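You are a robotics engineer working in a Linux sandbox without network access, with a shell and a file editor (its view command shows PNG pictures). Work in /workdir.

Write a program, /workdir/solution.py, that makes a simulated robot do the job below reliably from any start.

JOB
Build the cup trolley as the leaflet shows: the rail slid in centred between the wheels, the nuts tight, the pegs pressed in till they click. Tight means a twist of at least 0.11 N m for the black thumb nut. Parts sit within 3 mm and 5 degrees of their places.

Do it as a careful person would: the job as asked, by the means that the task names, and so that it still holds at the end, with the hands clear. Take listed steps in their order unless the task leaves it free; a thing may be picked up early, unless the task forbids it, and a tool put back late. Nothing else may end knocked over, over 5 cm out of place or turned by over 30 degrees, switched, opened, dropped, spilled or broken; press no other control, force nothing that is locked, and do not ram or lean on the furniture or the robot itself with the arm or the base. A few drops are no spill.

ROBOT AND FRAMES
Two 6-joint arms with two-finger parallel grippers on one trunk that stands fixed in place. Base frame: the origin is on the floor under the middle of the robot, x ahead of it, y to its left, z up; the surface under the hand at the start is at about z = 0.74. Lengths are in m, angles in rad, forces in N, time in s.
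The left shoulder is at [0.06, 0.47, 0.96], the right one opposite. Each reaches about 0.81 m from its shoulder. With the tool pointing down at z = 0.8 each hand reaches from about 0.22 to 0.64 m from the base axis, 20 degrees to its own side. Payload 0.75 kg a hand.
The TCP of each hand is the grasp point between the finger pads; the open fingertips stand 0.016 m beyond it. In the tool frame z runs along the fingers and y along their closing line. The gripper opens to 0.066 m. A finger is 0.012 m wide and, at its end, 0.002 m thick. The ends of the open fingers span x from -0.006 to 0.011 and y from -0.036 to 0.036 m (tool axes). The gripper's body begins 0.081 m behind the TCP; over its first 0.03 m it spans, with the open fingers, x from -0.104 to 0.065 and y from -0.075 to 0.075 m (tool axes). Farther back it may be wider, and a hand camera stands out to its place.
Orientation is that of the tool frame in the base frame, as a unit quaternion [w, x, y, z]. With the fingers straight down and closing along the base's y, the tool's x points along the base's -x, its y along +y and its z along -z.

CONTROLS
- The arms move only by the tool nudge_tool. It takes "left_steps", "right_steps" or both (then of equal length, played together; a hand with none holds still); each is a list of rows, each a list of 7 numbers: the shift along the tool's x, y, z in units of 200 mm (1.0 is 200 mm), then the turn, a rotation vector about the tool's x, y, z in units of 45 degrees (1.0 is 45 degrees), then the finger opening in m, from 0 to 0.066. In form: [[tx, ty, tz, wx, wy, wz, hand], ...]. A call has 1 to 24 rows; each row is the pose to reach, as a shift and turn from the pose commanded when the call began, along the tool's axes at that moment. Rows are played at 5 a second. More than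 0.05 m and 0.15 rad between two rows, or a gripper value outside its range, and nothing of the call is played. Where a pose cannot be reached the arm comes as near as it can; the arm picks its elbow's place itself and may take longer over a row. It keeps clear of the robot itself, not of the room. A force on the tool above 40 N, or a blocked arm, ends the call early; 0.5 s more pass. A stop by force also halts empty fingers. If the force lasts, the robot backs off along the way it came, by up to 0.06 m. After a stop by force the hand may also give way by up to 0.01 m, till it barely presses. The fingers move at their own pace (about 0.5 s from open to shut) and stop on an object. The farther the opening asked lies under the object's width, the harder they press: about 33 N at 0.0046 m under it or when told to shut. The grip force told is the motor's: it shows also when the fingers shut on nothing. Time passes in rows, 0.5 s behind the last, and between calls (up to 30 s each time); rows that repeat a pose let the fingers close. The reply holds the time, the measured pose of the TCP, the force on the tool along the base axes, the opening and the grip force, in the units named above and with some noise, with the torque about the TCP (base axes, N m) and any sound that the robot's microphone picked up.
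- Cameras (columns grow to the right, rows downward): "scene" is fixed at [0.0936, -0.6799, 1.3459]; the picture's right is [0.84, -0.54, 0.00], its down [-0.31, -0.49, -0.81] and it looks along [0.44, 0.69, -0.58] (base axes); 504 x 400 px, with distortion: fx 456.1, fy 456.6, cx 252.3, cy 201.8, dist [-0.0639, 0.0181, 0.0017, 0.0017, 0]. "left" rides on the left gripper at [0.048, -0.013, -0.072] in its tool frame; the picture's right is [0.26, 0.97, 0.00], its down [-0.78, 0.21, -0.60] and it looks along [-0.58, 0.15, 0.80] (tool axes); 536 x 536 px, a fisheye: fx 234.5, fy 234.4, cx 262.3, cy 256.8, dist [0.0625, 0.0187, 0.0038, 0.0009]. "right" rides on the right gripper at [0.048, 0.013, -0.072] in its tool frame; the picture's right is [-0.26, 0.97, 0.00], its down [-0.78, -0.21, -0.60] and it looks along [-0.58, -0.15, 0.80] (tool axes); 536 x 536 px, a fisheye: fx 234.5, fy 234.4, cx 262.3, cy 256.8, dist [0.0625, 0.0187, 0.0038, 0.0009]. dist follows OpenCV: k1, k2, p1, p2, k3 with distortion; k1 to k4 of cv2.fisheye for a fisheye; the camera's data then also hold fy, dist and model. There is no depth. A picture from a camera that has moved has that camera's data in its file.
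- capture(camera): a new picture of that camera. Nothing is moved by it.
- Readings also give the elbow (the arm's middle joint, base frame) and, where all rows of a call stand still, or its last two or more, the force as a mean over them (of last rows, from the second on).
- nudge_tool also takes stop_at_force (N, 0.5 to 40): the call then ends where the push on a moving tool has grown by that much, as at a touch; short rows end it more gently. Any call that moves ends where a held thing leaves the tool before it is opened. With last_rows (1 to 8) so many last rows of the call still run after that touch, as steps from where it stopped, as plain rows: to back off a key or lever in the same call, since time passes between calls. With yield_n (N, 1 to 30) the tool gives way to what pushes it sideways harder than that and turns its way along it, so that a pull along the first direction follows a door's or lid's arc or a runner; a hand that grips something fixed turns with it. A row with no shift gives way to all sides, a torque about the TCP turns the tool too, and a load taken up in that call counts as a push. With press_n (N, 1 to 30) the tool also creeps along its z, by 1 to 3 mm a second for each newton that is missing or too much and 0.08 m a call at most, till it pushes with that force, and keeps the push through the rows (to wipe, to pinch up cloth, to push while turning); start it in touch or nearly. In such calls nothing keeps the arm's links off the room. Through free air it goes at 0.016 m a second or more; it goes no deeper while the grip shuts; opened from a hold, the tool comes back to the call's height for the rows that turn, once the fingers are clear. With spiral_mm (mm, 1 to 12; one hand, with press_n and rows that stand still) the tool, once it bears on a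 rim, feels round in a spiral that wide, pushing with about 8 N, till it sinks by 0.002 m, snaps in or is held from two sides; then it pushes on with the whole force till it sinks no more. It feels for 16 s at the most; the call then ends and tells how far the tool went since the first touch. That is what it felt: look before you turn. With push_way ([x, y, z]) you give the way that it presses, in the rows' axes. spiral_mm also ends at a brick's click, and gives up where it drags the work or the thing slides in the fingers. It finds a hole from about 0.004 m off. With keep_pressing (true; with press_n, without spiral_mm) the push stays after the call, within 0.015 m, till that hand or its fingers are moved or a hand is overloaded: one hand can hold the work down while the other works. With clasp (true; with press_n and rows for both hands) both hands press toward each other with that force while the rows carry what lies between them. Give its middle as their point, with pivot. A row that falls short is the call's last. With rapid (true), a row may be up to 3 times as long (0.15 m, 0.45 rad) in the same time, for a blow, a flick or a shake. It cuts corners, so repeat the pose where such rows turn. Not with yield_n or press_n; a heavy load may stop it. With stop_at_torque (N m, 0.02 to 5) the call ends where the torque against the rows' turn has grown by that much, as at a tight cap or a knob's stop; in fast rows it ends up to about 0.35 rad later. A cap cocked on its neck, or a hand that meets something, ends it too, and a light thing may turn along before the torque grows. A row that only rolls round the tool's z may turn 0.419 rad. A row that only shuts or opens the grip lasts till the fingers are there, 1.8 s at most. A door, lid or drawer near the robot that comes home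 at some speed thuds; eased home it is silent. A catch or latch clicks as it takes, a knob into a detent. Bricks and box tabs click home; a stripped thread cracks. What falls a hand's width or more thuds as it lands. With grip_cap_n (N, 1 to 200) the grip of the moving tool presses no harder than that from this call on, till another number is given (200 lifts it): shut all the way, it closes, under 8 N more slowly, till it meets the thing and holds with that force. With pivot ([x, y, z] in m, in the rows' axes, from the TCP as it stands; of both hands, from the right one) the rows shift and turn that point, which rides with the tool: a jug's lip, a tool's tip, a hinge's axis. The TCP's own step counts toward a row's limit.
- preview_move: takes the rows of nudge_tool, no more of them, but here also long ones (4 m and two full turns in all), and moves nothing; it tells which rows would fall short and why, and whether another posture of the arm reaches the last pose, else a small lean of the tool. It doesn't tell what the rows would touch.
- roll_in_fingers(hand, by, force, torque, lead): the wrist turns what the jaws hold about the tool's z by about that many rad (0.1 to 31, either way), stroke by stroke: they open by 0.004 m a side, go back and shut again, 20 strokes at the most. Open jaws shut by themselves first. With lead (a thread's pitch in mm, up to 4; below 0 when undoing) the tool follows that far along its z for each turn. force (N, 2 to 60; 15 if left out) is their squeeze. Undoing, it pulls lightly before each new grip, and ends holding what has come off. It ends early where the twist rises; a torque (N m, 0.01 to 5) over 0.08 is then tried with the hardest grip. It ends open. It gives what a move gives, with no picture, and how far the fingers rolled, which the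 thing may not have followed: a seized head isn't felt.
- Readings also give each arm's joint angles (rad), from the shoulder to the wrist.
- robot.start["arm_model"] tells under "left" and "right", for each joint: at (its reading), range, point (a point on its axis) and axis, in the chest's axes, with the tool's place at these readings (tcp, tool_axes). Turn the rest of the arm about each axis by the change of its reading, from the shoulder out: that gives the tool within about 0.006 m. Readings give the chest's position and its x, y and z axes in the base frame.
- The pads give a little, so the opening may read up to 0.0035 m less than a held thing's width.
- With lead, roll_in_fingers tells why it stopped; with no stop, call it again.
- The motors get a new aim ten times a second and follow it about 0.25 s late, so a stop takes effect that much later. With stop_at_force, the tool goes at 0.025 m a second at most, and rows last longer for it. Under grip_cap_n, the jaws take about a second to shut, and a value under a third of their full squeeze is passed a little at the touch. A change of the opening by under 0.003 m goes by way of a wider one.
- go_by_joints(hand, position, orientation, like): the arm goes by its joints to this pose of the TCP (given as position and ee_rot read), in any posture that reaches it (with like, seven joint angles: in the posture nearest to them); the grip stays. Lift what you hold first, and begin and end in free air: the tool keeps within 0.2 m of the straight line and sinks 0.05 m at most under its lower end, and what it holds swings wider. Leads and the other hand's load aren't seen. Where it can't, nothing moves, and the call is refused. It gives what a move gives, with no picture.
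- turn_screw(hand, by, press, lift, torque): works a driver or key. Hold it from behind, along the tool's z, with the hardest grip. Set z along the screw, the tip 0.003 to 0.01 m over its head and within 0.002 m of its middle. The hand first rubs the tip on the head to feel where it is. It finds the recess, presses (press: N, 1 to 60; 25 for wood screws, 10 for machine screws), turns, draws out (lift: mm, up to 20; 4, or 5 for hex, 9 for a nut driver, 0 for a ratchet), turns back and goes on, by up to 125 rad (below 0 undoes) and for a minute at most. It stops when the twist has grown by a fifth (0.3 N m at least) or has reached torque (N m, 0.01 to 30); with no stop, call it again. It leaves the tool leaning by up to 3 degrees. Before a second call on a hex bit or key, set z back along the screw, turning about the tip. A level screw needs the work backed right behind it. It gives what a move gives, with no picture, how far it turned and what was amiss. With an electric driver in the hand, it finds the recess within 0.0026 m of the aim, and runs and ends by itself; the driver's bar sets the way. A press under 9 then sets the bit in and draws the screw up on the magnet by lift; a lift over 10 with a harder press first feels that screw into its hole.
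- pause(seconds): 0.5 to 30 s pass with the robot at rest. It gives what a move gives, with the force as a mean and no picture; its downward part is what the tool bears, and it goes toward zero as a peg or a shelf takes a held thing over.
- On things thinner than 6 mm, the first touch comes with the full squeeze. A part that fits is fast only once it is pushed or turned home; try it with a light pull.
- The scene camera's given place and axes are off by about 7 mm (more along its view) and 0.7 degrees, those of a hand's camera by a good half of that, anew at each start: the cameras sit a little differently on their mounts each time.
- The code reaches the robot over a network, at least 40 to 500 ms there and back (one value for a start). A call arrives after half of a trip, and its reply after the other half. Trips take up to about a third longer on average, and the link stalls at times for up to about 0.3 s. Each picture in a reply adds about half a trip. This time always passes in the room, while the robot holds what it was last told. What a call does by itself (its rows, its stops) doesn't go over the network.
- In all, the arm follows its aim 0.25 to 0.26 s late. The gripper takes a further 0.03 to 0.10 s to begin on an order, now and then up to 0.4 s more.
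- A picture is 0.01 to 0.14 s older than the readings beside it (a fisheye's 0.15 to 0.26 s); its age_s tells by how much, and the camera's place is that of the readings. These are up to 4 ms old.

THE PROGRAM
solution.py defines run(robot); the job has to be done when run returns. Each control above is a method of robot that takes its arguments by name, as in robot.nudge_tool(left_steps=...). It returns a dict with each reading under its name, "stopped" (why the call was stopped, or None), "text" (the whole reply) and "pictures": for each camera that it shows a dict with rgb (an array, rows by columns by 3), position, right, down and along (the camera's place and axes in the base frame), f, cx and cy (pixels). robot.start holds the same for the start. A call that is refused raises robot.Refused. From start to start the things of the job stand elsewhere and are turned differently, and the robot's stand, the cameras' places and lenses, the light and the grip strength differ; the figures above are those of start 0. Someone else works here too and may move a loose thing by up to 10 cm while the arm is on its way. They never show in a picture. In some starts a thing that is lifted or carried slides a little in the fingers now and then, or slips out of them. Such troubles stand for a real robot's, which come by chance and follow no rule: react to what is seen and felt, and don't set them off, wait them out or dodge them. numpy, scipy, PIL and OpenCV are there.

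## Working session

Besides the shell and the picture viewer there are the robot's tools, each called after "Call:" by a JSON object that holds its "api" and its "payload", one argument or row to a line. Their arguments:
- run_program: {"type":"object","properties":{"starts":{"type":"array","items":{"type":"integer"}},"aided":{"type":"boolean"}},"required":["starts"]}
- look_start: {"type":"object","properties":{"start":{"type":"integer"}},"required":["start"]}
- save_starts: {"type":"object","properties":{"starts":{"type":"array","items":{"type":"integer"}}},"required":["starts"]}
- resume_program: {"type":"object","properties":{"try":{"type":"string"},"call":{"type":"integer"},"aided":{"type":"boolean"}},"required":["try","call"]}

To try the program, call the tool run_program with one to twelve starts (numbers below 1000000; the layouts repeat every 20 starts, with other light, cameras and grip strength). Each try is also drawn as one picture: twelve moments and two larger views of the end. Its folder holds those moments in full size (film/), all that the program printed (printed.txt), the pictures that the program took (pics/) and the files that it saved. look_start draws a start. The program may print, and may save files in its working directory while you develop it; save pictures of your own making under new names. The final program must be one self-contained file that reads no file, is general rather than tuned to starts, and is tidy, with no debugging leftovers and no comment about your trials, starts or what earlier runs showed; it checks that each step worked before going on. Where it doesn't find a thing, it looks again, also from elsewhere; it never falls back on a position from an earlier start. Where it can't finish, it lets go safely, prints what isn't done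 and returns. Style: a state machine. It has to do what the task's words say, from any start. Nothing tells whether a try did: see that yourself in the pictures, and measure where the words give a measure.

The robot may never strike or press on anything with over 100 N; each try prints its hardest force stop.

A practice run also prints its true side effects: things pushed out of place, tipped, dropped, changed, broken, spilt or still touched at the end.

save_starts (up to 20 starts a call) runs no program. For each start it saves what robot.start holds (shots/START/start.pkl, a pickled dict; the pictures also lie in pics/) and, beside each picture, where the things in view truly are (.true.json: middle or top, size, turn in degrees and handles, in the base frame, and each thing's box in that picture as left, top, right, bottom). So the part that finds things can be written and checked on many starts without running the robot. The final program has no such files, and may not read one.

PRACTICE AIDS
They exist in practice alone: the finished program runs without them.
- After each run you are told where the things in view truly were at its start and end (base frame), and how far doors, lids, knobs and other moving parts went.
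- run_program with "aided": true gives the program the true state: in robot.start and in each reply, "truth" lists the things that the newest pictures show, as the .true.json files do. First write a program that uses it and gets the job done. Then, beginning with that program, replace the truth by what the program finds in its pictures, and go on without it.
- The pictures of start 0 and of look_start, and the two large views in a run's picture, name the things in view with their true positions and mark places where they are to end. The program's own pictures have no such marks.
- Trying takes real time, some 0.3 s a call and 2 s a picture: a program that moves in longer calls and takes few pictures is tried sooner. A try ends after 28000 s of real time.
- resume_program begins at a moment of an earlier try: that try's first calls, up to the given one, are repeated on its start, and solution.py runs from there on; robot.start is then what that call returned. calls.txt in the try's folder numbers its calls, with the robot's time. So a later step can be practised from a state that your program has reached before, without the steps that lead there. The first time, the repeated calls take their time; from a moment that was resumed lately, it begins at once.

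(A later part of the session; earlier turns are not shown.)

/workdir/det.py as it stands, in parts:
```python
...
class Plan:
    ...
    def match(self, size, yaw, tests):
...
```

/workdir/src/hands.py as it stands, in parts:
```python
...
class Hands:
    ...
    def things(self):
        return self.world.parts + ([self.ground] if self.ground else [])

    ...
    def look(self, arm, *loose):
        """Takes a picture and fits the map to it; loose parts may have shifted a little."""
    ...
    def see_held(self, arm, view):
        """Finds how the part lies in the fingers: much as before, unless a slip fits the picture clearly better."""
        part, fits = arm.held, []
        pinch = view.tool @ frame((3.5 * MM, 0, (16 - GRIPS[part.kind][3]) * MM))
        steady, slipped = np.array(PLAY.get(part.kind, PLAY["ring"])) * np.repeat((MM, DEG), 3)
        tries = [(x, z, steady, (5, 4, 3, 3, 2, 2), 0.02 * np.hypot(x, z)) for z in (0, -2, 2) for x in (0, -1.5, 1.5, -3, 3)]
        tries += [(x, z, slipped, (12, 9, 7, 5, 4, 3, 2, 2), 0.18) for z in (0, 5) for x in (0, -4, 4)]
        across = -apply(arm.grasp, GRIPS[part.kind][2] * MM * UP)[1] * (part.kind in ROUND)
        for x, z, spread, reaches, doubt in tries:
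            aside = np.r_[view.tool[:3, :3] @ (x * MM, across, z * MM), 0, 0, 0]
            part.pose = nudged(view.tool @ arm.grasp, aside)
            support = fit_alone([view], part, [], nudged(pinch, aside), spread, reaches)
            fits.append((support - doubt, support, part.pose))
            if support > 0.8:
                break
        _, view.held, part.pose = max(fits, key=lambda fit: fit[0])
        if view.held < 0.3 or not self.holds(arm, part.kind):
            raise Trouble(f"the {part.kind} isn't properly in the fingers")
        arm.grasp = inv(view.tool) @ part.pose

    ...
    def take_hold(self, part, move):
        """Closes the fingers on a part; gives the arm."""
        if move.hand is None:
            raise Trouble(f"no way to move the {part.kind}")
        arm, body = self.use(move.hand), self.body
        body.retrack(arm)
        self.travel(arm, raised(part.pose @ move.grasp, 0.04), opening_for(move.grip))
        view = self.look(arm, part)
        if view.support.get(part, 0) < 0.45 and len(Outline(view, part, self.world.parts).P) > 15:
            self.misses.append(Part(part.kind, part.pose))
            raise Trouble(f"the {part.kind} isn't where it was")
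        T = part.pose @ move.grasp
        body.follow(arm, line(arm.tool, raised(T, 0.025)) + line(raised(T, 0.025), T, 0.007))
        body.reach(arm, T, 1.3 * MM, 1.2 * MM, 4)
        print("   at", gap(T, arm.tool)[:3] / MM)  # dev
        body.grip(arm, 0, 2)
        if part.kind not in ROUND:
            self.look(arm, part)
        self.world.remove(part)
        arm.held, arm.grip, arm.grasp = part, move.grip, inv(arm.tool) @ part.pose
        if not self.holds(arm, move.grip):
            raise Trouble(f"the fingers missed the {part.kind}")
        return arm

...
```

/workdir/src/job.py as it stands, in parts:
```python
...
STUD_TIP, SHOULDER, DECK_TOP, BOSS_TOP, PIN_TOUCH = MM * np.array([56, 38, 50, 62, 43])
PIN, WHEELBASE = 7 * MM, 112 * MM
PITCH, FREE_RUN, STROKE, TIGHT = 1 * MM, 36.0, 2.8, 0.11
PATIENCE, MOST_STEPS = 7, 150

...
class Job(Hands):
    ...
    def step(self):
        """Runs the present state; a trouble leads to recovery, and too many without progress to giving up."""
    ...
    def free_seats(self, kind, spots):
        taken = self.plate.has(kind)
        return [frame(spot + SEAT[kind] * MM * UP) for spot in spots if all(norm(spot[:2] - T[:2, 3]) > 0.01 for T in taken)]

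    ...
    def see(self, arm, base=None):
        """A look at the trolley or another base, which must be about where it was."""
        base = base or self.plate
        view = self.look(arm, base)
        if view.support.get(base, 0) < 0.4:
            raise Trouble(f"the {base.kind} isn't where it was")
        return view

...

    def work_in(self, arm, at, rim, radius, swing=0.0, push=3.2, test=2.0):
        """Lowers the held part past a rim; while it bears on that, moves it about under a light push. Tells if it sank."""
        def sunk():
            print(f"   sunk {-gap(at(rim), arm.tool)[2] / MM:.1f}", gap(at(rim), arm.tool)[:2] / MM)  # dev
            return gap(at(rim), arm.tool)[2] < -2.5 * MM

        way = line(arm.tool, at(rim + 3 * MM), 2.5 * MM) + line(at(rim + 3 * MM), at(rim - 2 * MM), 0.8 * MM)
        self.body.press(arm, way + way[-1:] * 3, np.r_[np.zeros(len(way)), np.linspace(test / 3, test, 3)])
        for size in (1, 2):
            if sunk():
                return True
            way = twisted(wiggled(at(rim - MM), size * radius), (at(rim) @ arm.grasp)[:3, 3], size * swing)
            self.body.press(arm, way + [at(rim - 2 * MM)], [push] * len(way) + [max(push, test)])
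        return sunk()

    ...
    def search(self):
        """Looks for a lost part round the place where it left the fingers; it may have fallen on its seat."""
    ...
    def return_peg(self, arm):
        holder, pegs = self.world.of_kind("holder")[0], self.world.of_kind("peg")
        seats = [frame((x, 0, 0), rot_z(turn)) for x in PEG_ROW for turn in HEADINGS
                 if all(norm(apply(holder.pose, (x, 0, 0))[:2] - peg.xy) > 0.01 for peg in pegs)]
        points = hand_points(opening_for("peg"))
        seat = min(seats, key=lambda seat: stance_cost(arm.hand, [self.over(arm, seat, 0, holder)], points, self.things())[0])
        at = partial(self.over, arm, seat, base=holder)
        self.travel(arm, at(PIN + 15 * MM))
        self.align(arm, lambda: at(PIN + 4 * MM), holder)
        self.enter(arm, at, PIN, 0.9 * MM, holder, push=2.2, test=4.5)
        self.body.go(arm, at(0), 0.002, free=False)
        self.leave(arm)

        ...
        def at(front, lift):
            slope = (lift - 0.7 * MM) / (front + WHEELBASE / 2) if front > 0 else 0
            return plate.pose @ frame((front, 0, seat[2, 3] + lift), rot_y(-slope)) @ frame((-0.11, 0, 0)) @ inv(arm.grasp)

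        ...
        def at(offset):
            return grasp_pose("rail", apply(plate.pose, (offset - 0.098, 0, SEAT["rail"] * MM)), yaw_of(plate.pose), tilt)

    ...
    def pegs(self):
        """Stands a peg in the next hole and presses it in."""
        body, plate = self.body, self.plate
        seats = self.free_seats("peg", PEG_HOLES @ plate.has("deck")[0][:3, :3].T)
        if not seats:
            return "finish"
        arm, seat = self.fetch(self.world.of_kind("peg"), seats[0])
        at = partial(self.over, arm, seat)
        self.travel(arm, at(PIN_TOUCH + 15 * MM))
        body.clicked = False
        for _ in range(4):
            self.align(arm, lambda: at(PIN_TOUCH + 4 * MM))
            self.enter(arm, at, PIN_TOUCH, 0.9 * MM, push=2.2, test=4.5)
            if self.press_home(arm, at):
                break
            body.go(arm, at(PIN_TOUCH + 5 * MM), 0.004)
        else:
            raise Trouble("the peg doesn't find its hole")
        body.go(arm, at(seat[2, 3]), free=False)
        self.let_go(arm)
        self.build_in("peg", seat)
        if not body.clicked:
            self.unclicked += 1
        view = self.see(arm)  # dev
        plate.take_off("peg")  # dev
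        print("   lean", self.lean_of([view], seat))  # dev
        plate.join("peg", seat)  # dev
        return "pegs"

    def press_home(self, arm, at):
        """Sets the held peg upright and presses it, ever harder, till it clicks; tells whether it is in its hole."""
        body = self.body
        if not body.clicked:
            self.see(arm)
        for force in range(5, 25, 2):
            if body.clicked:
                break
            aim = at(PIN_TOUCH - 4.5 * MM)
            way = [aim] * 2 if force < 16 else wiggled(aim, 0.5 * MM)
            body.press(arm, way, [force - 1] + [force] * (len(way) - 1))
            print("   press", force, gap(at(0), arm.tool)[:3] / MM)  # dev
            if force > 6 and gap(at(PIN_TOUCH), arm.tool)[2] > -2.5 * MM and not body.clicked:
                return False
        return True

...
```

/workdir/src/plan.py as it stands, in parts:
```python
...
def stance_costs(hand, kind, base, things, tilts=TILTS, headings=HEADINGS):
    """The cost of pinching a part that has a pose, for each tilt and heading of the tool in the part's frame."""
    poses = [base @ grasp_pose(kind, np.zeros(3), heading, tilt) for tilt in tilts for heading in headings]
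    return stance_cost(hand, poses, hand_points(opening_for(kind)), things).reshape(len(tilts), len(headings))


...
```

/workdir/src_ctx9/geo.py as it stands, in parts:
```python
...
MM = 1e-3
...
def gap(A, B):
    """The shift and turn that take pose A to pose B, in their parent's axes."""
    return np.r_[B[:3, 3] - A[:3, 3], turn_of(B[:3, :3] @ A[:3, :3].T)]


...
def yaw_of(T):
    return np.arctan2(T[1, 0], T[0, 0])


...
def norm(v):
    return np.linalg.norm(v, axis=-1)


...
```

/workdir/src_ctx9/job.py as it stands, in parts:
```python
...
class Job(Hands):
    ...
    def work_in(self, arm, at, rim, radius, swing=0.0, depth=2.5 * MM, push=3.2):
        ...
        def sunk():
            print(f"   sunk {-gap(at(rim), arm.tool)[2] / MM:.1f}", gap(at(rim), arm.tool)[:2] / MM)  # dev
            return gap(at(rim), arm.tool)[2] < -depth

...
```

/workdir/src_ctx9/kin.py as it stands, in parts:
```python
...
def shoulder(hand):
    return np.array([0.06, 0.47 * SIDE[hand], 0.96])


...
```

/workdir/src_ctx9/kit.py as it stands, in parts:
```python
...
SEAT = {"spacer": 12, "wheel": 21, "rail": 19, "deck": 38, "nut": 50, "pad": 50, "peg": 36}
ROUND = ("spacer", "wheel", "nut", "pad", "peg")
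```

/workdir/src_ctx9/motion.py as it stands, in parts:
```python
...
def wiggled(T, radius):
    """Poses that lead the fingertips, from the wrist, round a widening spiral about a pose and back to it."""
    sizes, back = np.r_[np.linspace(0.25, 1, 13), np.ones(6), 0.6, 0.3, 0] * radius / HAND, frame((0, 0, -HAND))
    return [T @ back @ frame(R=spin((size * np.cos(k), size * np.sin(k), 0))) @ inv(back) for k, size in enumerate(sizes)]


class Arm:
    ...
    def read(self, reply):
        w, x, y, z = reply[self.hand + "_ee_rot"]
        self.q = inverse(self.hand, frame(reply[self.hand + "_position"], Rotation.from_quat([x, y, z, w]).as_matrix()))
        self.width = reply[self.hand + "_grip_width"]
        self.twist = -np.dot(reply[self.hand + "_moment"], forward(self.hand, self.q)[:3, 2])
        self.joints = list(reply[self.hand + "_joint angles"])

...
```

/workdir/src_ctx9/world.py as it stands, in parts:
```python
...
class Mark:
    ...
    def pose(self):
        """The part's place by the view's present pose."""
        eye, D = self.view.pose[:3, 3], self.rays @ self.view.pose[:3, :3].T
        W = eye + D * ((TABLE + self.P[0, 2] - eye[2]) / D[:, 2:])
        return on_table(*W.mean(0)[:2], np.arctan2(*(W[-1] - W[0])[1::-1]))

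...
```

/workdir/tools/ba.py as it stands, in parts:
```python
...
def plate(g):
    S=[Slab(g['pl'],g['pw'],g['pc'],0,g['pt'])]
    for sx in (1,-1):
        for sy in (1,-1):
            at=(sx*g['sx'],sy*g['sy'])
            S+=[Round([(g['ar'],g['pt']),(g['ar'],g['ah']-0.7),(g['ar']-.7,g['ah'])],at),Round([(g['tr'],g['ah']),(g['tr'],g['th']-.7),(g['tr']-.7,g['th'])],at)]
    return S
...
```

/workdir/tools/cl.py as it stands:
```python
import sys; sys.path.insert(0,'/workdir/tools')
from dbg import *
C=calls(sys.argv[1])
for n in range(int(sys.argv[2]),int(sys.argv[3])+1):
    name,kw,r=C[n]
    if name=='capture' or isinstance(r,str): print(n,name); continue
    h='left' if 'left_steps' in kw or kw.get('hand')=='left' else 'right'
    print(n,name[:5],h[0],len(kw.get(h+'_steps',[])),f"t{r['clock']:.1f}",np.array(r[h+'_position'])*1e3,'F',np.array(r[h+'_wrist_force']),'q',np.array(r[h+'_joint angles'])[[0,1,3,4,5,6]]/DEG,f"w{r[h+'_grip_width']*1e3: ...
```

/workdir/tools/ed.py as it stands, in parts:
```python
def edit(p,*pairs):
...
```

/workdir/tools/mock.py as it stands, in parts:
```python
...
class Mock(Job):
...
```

```bash
cd /workdir; export PYTHONPATH=$PYTHONPATH:/workdir/tools; cat > tools/pk.py <<'EOF'
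import sys,glob,re,numpy as np
for pat in sys.argv[1:]:
  rows=[]
  for f in sorted(glob.glob(f'/workdir/runs/{pat}_*/log.txt')):
    cur=None
    for l in open(f):
        if l.startswith(' take'): cur=dict(H=[],s=[],p=[],snap=None,run=f.split('/')[-2],take=l.split()) if 'take peg' in l else None; cur and rows.append(cur)
        if cur is None: continue
        m=re.search(r'plate .* held \S+ \[(.*)\]',l)
        if m: cur['H'].append([float(v) for v in m.group(1).split()]); 
        m=re.match(r'   sunk (\S+) \[(.*)\]',l)
        if m: cur['s'].append(float(m.group(1)))
        m=re.match(r'   press (\d+)',l)
        if m: cur['p'].append(int(m.group(1)))
  good=[r for r in rows if len(r['s'])==1 and len(r['H'])>=2]
  A=np.array([r['H'][0] for r in good]); B=np.array([r['H'][-1] for r in good])
  print(pat,len(rows),'first-try',len(good),'H0 mean',A.mean(0).round(1),'sd',A.std(0).round(1),'after mean',B.mean(0).round(1),'sd',B.std(0).round(1))
  print('  forces',[max(r['p'],default=0) for r in rows])
  print('  x0,x1',[(r['H'][0][0],r['H'][-1][0]) for r in good])
EOF
python3 tools/pk.py 025 027 031 033; n=$(grep -B30 "press 23" runs/033_start100/log.txt | grep -o " L[0-9]*" | tail -1 | tr -d ' L'); python3 tools/cl.py 033_start100 $((n-2)) $((n+13))
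```

```text
025 14 first-try 2 H0 mean [ 1.2 -0.2  0.2  0.2  2.1  0. ] sd [0.3 0.4 0.2 0.  0.2 0. ] after mean [ 1.3 -0.4  0.1  0.4  2.8  0. ] sd [0.3 0.2 0.3 0.1 0.2 0. ]
  forces [5, 5, 7, 5, 5, 5, 11, 16, 16, 16, 0, 0, 0, 16]
  x0,x1 [(0.9, 1.6), (1.5, 1.0)]
027 15 first-try 14 H0 mean [ 0.5  0.1 -0.2 -0.   0.2  0. ] sd [0.9 0.3 0.7 0.1 0.5 0. ] after mean [ 0.7  0.  -0.1 -0.   1.3  0. ] sd [0.5 0.1 0.1 0.2 0.9 0. ]
  forces [7, 7, 7, 11, 7, 9, 9, 13, 5, 11, 9, 15, 7, 7, 7]
  x0,x1 [(0.3, 0.9), (3.7, 0.7), (0.3, 0.9), (-0.3, -0.0), (-0.0, 0.3), (0.7, 0.6), (0.0, 1.7), (0.3, -0.0), (-0.2, -0.1), (0.5, 0.7), (0.0, 1.4), (0.5, 0.5), (0.3, 1.4), (0.4, 1.0)]
031 25 first-try 20 H0 mean [ 0.5 -0.1 -0.2  0.   0.4  0. ] sd [0.8 0.2 0.6 0.1 0.4 0. ] after mean [ 0.3  0.  -0.  -0.   0.5  0. ] sd [0.5 0.1 0.1 0.1 0.8 0. ]
  forces [7, 17, 17, 7, 15, 11, 7, 9, 17, 13, 5, 7, 11, 7, 9, 0, 9, 13, 19, 7, 9, 7, 5, 5, 7]
  x0,x1 [(0.7, -0.1), (0.3, 0.1), (0.2, 0.3), (0.6, -0.0), (3.6, 0.0), (0.1, 0.3), (0.2, 1.4), (-0.3, 0.0), (0.4, 0.3), (-0.4, 0.7), (0.3, -0.1), (0.3, 0.8), (0.3, 0.7), (0.7, 0.0), (0.7, 0.3), (0.2, 0.3), (0.8, -0.9), (0.2, 0.8), (0.1, 0.0), (0.1, 0.2)]
033 30 first-try 22 H0 mean [ 0.9  0.1 -0.  -0.   0.2  0. ] sd [0.8 0.6 0.8 0.3 1.  0. ] after mean [ 0.5 -0.  -0.3 -0.   0.6  0. ] sd [1.4 0.2 0.7 0.2 1.8 0. ]
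  forces [7, 21, 23, 9, 11, 15, 5, 5, 19, 7, 13, 19, 7, 7, 7, 5, 9, 17, 7, 11, 0, 21, 5, 5, 7, 11, 11, 9, 11, 5]
  x0,x1 [(1.3, 1.3), (0.6, -0.2), (0.4, 1.6), (0.9, 0.3), (1.1, 0.4), (0.8, 0.2), (3.0, 1.0), (1.3, 1.4), (1.8, 1.1), (-0.5, 0.4), (1.3, 0.7), (0.4, 0.7), (-0.0, 1.5), (0.0, -0.1), (0.6, -2.9), (1.5, 1.5), (2.0, -3.8), (0.3, 0.4), (0.4, 2.2), (1.4, 1.2), (1.3, 0.0), (-0.2, 1.1)]
642 nudge l 4 t1292.2 [300.3  97.8 827.5] F [ 0.4 -0.6 -1.4] q [58.  28.4 95.7 -2.2 56.  -6.5] w10.6 g33 
643 nudge l 12 t1295.3 [299.4  98.  819.8] F [ 1.6 -0.2  8.1] q [58.1 29.1 96.2 -2.3 54.8 -6.6] w10.6 g32 
644 capture
645 nudge l 3 t1297.1 [298.5  99.1 818.1] F [ 4.  -8.4  1.5] q [57.9 27.7 99.2 -1.8 50.5 -7.1] w10.6 g33 
646 nudge l 3 t1298.4 [298.5  99.1 818.1] F [-0.6  0.7 -3.5] q [57.9 27.7 99.2 -1.8 50.5 -7.2] w10.6 g33 
647 nudge l 3 t1299.7 [298.6  99.1 818. ] F [ 2.8 -5.8  5.2] q [57.9 27.7 99.3 -1.8 50.4 -7.2] w10.6 g33 
648 nudge l 3 t1301.0 [298.5  99.1 818.1] F [-0.9  2.2  1.5] q [57.9 27.7 99.3 -1.9 50.4 -7.1] w10.6 g33 
649 nudge l 3 t1302.2 [298.5  99.1 817.7] F [ 2.2 -4.3  6.3] q [57.9 27.7 99.4 -1.9 50.2 -7.1] w10.6 g33 
650 nudge l 3 t1303.5 [298.5  99.1 817.7] F [-3.5  6.4 -0.7] q [57.9 27.7 99.4 -1.9 50.3 -7.1] w10.6 g33 
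651 nudge l 23 t1308.8 [298.6  99.  817.6] F [ 1.5 -1.8  6.8] q [57.9 27.8 99.2 -1.9 50.4 -7. ] w10.6 g33 
652 nudge l 23 t1314.1 [298.6  98.9 817. ] F [ 1.5 -0.6  6.6] q [57.9 27.8 99.3 -1.9 50.3 -7.1] w10.6 g33 
653 nudge l 23 t1319.4 [298.6  99.  816.5] F [-1.3  2.1  5.1] q [57.9 27.9 99.3 -1.9 50.3 -7.3] w10.6 g33 
654 nudge l 23 t1324.7 [298.4  99.3 815. ] F [-0.4 -2.3  8.8] q [57.9 28.1 99.4 -1.9 50.1 -7. ] w10.6 g33 
655 nudge l 4 t1326.2 [298.3  99.2 815.1] F [-0.9  2.5 -3.1] q [57.9 28.1 99.3 -1.9 50.1 -7. ] w10.6 g33 
656 nudge l 2 t1327.5 [298.5  98.8 815.2] F [-0.9  1.7 -1.1] q [57.9 28.1 99.3 -1.9 50.  -7. ] w19.5 g0 
657 nudge l 7 t1329.6 [298.7  98.1 854.6] F [ 2.7 -4.1 -1.6] q [58.1 24.  97.4 -2.  56.  -7. ] w19.5 g0 
```

```bash
cd /workdir; export PYTHONPATH=$PYTHONPATH:/workdir/tools; cat > tools/cw.py <<'EOF'
"""coworker moves seen in aided logs"""
from dbg import *
import glob
for f in sorted(sum((glob.glob(f'/workdir/runs/{p}_*/log.txt') for p in sys.argv[1:]),[])):
    L=open(f).read().splitlines()
    for k,l in enumerate(L):
        if "isn't where it was" in l and 'plate' not in l and 'put' not in l:
            take=[x for x in L[:k] if x.startswith(' take')][-1]; kind=take.split()[1]
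            nxt=[x for x in L[k:] if x.startswith(' take '+kind)][:4]
            print(f.split('/')[-2],take[6:60],'->',[x[x.index('['):x.index(']')+1] for x in nxt])
EOF
python3 tools/cw.py 024 025 027 030 031 033
```

```text
024_start21 pad [399.2  37.8] left cost 0.1 tilt 0 head 367 -> ['[407.3 -25. ]']
024_start25 wheel [ 415.8 -272.7] right cost 0.0 tilt 0 head 1 -> ['[ 496.9 -171. ]', '[ 570.5 -311.8]', '[ 376.2 -317.9]', '[ 556.1 -221. ]']
025_start26 rail [ 380.5 -322. ] right cost 0.9 tilt 0 head 58 -> []
025_start29 spacer [ 650.8 -322.4] right cost 38.0 tilt 10 head 1 -> []
025_start43 rail [ 393.5 -151.7] right cost 0.9 tilt 10 head 43 -> []
025_start44 peg [309.2 152.1] left cost 4.9 tilt 10 head 322 -> ['[308.3 154.7]', '[305.9 126.1]']
025_start44 peg [308.3 154.7] left cost 4.5 tilt 10 head 322 -> ['[305.9 126.1]']
027_start30 spacer [ 418.1 -342.4] right cost 2.6 tilt 0 head 2 -> ['[ 389.9 -288.9]', '[ 555.8 -383.2]', '[ 458.7 -454.7]', '[366.5  43.5]']
027_start31 wheel [ 437.4 -209.2] right cost 1.3 tilt 10 head 0 -> ['[ 494.8 -211.5]', '[ 501.3 -123.2]', '[ 507.7 -299.4]', '[ 560.4 -219.8]']
027_start34 spacer [616.7 -71.4] right cost 9.2 tilt 31 head -5 -> []
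027_start35 nut [389.5  78.9] right cost 32.7 tilt 18 head -5 -> ['[389.2  78.6]', '[389.2  78.9]', '[389.   79.2]']
027_start35 nut [389.2  78.6] right cost 34.7 tilt 18 head -5 -> ['[389.2  78.9]', '[389.   79.2]']
027_start35 nut [389.2  78.9] right cost 33.7 tilt 18 head -5 -> ['[389.   79.2]']
027_start35 nut [389.   79.2] right cost 33.8 tilt 18 head -5 -> []
030_start57 spacer [ 423.2 -125.9] right cost 0.0 tilt 0 head -1 -> ['[ 362.2 -178.2]']
030_start57 nut [456.3 -29.1] right cost 17.9 tilt 12 head 45 -> []
030_start58 spacer [ 358.7 -377.6] right cost 3.0 tilt 0 head -1 -> ['[ 442.2 -301.4]', '[260.2  16.1]', '[457.3 -83.1]', '[ 257.9 -362.8]']
030_start60 spacer [ 581.1 -300.9] right cost 2.8 tilt 0 head -3 -> ['[ 653.6 -296.1]']
030_start62 spacer [ 715.8 -204.2] right cost 16.4 tilt 43 head 8 -> ['[ 717.7 -204.8]']
030_start62 spacer [ 717.7 -204.8] right cost 16.9 tilt 43 head 11 -> []
031_start68 wheel [ 406.9 -141.1] right cost 1.1 tilt 0 head -88 -> ['[ 407.  -141.1]']
031_start68 wheel [ 407.  -141.1] right cost 1.1 tilt 0 head -88 -> []
031_start77 deck [563.7  37.5] left cost 6.7 tilt 31 head -23 -> ['[518.4 126.4]']
033_start100 wheel [ 484.  -129.7] right cost 0.0 tilt 0 head -5 -> ['[ 485.4 -208.1]', '[631.1 -91.3]']
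033_start101 spacer [380.3 -37. ] right cost 0.0 tilt 0 head -2 -> ['[328.5 -41.7]', '[ 486.6 -375.1]', '[ 505.5 -153. ]', '[ 596.6 -154.6]']
033_start102 spacer [ 440.7 -181.6] right cost 3.8 tilt 10 head 2 -> ['[ 458.8 -323.1]', '[ 518.7 -151.9]', '[ 516.1 -300.6]', '[ 659.5 -304.1]']
033_start105 spacer [373.1  44.9] left cost 0.0 tilt 0 head -1 -> ['[345.  -66.3]', '[315.1 -24.5]', '[270.3 -77.2]', '[ 482. -243.]']
```

```bash
cd /workdir; export PYTHONPATH=$PYTHONPATH:/workdir/tools OMP_NUM_THREADS=1 OPENBLAS_NUM_THREADS=1; cat > /tmp/e1.py <<'EOF'
from ed import edit
edit('src/kit.py',('''ROUND = ("spacer", "wheel", "nut", "pad", "peg")''','''RINGS = ("spacer", "wheel", "nut", "pad")
ROUND = RINGS + ("peg",)'''))
edit('src/hands.py',
('''        tries = [(x, z, steady, (5, 4, 3, 3, 2, 2), 0.02 * np.hypot(x, z)) for z in (0, -2, 2) for x in (0, -1.5, 1.5, -3, 3)]
''','''        near = [(x, z) for z in (0, -2, 2) for x in (0, -1.5, 1.5, -3, 3)] if part.kind in RINGS else [(0, 0)]
        tries = [(x, z, steady, (5, 4, 3, 3, 2, 2), 0.02 * np.hypot(x, z)) for x, z in near]
'''),
('''        if part.kind not in ROUND:
            self.look(arm, part)''','''        if part.kind not in RINGS:
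            self.look(arm, part)'''))
edit('src/job.py',
('''swing=0.0, push=3.2, test=2.0):''','''swing=0.0, depth=2.5 * MM, push=3.2, test=2.0):'''),
('''            return gap(at(rim), arm.tool)[2] < -2.5 * MM''','''            return gap(at(rim), arm.tool)[2] < -depth'''),
('''holder, push=2.2, test=4.5)''','''holder, **PIN_FIT)'''),
('''0.9 * MM, push=2.2, test=4.5)''','''0.9 * MM, **PIN_FIT)'''),
('''PIN, WHEELBASE = 7 * MM, 112 * MM
''','''PIN, WHEELBASE = 7 * MM, 112 * MM
PIN_FIT = {"depth": 1.7 * MM, "push": 2.2, "test": 4.5}
'''),
('''        for force in range(5, 25, 2):
            if body.clicked:
                break
            aim = at(PIN_TOUCH - 4.5 * MM)
            way = [aim] * 2 if force < 16 else wiggled(aim, 0.5 * MM)
''','''        for force in range(4, 25, 2):
            if body.clicked:
                break
            aim = at(gap(at(0), arm.tool)[2] - 2 * MM)
            way = [aim] * 2 if force < 16 else wiggled(aim, 0.5 * MM)
'''),
('''            if force > 6 and gap(at(PIN_TOUCH), arm.tool)[2] > -2.5 * MM and not body.clicked:''',
 '''            if force > 5 and gap(at(PIN_TOUCH), arm.tool)[2] > -2 * MM and not body.clicked:'''))
EOF
python3 /tmp/e1.py; f=$(grep -l -e "sunk -1.1" runs/033_*/log.txt); for x in $f; do echo $x; sed -n '/== .* deck t/,/== .* nuts t/p' $x | grep -v "^  T" | cut -c1-210 | head -50; done
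```

```text
runs/033_start112/log.txt
== 217 deck t 471
 take deck [513.7 173.5] left cost 0.2 tilt 0 head -42
 L221 l deck 0.78 [-1.7 -0.8  0.1]
   at [ 0.   0.8 -0.8]
 L224 l deck 0.78 [ 0.2 -0.2 -0.1]
 L226 l held 0.79 [ 0.  -0.   0.1 -0.1 -0.   0. ] w39.5 T plate[310,19,28]y124t0 rail[310,19,28]y-56t0 deck[512,173,57]y-90t0
 L228 l plate 0.87 [3.9 1.7 0. ] held 0.79 [-0.   0.1 -0.   0.   0.1 -0. ] w39.5 T plate[310,19,28]y124t0 rail[310,19,28]y-56t0 deck[366,53,77]y-56t1
 L230 l held 0.80 [-0. -0. -0.  0.  0. -0.] w39.5 T plate[310,19,28]y124t0 rail[310,19,28]y-56t0 deck[311,18,75]y-56t0
   sunk -1.1 [0.4 0.2]
   sunk -0.9 [ 1.7 -3.6]
   sunk -0.9 [-0.9  0.4]
 L236 l held 0.79 [ 0.2 -0.  -0.3  0.1  0.4  1.2] w39.1 T plate[310,19,28]y124t0 rail[310,19,28]y-56t0 deck[314,20,68]y-57t0
 L239 l plate 0.86 [0.1 0.4 0.1] held 0.79 [-0.   0.1  0.1  0.1 -0.1 -0. ] w39.1 T plate[310,19,28]y124t0 rail[310,19,28]y-56t0 deck[370,53,79]y-56t1
 L241 l held 0.79 [ 0.  -0.1 -0.1 -0.   0.   0. ] w39.1 T plate[310,19,28]y124t0 rail[310,19,28]y-56t0 deck[311,19,76]y-56t0
   sunk -0.6 [-0.9 -0.6]
   sunk -0.4 [ 1.9 -2.1]
   sunk -0.1 [-0.9 -2. ]
 L246 l held 0.79 [ 0.1  0.  -0.7 -0.1  0.5  1. ] w39.1 T plate[310,19,28]y124t0 rail[310,19,28]y-56t0 deck[314,18,68]y-58t0
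 L249 l plate 0.90 [ 0.4 -0.  -0.4] held 0.81 [-0.   0.2  0.1  0.1 -0.1  0. ] w39.1 T plate[310,19,28]y124t0 rail[310,19,28]y-56t0 deck[370,53,79]y-56t0
 L251 l held 0.79 [ 0.  -0.1 -0.1 -0.1  0.  -0. ] w39.1 T plate[310,19,28]y124t0 rail[310,19,28]y-56t0 deck[312,19,75]y-56t0
   sunk -0.4 [-0.9 -0.4]
   sunk -0.5 [ 1.2 -3.9]
   sunk -0.7 [0.6 1.4]
 L257 l held 0.79 [-0.  -0.   0.   0.1  0.1  2.3] w39.1 T plate[310,19,28]y124t0 rail[310,19,28]y-56t0 deck[316,21,68]y-58t0
 L260 l plate 0.87 [-4.3 -1.1 -0. ] held 0.77 [-0.   0.   0.   0.  -0.1  0.1] w39.1 T plate[310,19,28]y124t0 rail[310,19,28]y-56t0 deck[381,21,80]y-56t0
 L262 l held 0.79 [ 0. -0. -0.  0.  0.  0.] w39.1 T plate[310,19,28]y124t0 rail[310,19,28]y-56t0 deck[312,19,75]y-56t0
   sunk 6.0 [-0.3  1.3]
   down [-0.2  0.9  0.3]
 L267 l held 0.76 [-0.1 -0.  -0.   0.1 -0.3  0.3] w39.1 T plate[310,19,28]y124t0 rail[310,19,28]y-56t0 deck[311,19,50]y-56t0
 L270 l plate 0.70 [ 0.4  0.1 -0.2]
   deck 0.79 [ 0.  0. -0.]
== 270 nuts t 588
runs/033_start116/log.txt
== 204 deck t 421
 take deck [526. 203.] left cost 0.2 tilt 0 head -42
 L208 l deck 0.81 [-1.7 -0.6  0.1]
   at [-0.4  1.   0.6]
 L212 l deck 0.79 [-0.4 -0.2  0. ]
 L214 l held 0.79 [-0.   0.   0.1 -0.1  0.  -0. ] w39.2 T plate[324,56,28]y-49t0 rail[325,56,28]y-49t1 deck[517,202,59]y-87t0
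 L216 l plate 0.84 [ 0.4  0.5 -0.3] held 0.73 [-0.   0.1  0.1 -0.   0.  -0. ] w39.2 T plate[324,56,28]y-49t0 rail[325,56,28]y-49t1 deck[356,112,81]y-49t0
 L218 l held 0.78 [ 0.  -0.1 -0.1 -0.   0.   0. ] w39.2 T plate[324,56,28]y-49t0 rail[325,56,28]y-49t1 deck[327,55,76]y-49t0
   sunk 5.8 [-1.2  1.1]
   down [-0.4  0.8 -1.2]
 L223 l held 0.77 [-0. -0. -0. -0.  0.  0.] w39.2 T plate[324,56,28]y-49t0 rail[325,56,28]y-49t1 deck[325,56,50]y-49t0
 L226 l plate 0.73 [0.4 0.1 0. ]
   deck 0.82 [ 0.   0.  -0.1]
== 226 nuts t 466
```

```bash
cd /workdir; export PYTHONPATH=$PYTHONPATH:/workdir/tools OMP_NUM_THREADS=1 OPENBLAS_NUM_THREADS=1; tail -32 mock/log0.txt | grep -E "^[0-9]|HIT|SHORT" | tail -9; grep -c HIT mock/log0.txt; cat > /tmp/m1.py <<'EOF'
import sys; sys.path.insert(0,'/workdir/tools')
from mock import *
import mock
seed=int(sys.argv[1]); H=Mock(seed); J.survey=lambda *a:H.G
with contextlib.redirect_stdout(io.StringIO()) as out:
    while H.state!='done' and 'no way' not in out.getvalue(): H.step()
H.body.H=None
pickle.dump((H.world,H.G,H.plate,H.station,H.way),open(f'/tmp/m{seed}.pkl','wb'))
print(H.plate.xy,yaw_of(H.plate.pose)/DEG,[(p.kind,(p.xy*1e3).round()) for p in H.world.parts])
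seat=H.free_seats('nut',STUDS)[0]; goal=H.plate.pose@seat; print('goal',goal[:3,3]*1e3,[norm(goal[:2,3]-shoulder(h)[:2]).round(3) for h in SIDE])
for h in SIDE: print(h,stance_costs(h,'nut',goal,[H.G],TILTS[:1]).min(),stance_costs(h,'nut',goal,H.things(),TILTS[:1]).min())
EOF
python3 /tmp/m1.py 17 & python3 /tmp/m1.py 26; wait
```

```text
66 OK takes 29 steps 46 cpu 80
67 OK takes 25 steps 45 cpu 39
68 OK takes 26 steps 44 cpu 38
69 OK takes 24 steps 42 cpu 37
70 OK takes 25 steps 41 cpu 39
71 OK takes 24 steps 44 cpu 29
72 OK takes 23 steps 42 cpu 30
73 OK takes 26 steps 43 cpu 41
74 OK takes 25 steps 44 cpu 33
0
[ 0.3 -0.1] 107.24180399647895 [('nut', array([424.,  87.])), ('holder', array([338.,  67.])), ('peg', array([350.,  38.])), ('peg', array([338.,  67.])), ('peg', array([326.,  97.])), ('pad', array([460., -60.])), ('plate', array([326., -88.]))]
goal [ 367.2 -134.1  790. ] [np.float64(0.678), np.float64(0.455)]
left inf inf
right 7.264236212739705e-06 1.690007264236192
[ 0.4 -0.1] 127.52836407817887 [('nut', array([416.,  76.])), ('holder', array([331.,  78.])), ('peg', array([341.,  47.])), ('peg', array([321., 108.])), ('peg', array([331.,  78.])), ('pad', array([360., 200.])), ('plate', array([351., -80.]))]
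goal [ 405.5 -109.   790. ] [np.float64(0.674), np.float64(0.5)]
left inf inf
right 0.002989998302551217 1.6929899983025305
```

```bash
cd /workdir; ls; wc -l src/*.py; ps aux | grep python | head
```

```text
__pycache__
det.py
hand.py
lib.py
maps
mem.log
mock
pics
runs
shots
solution.py
src
src_ctx4
src_ctx6
src_ctx7
src_ctx8
src_ctx9
start0
tools
v
vis.py
   140 src/cam.py
   127 src/det.py
   235 src/geo.py
   226 src/hands.py
   614 src/job.py
    81 src/kin.py
    28 src/kit.py
   202 src/motion.py
   263 src/plan.py
   215 src/survey.py
   225 src/world.py
  2356 total
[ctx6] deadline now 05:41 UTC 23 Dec
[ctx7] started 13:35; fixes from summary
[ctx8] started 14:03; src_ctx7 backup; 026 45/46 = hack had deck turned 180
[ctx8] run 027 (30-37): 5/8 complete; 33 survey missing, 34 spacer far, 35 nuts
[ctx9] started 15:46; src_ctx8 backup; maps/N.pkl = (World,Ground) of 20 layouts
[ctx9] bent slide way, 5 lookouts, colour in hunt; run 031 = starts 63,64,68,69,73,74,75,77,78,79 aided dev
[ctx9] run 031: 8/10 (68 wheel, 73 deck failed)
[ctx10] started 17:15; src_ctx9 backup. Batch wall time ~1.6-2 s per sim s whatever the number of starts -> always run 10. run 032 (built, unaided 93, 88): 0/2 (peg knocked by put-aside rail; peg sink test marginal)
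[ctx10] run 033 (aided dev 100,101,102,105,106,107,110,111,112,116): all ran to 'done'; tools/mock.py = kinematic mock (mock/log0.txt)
agent    27742  0.0  0.0   4320  2652 ?        S    19:56   0:00 grep python
```

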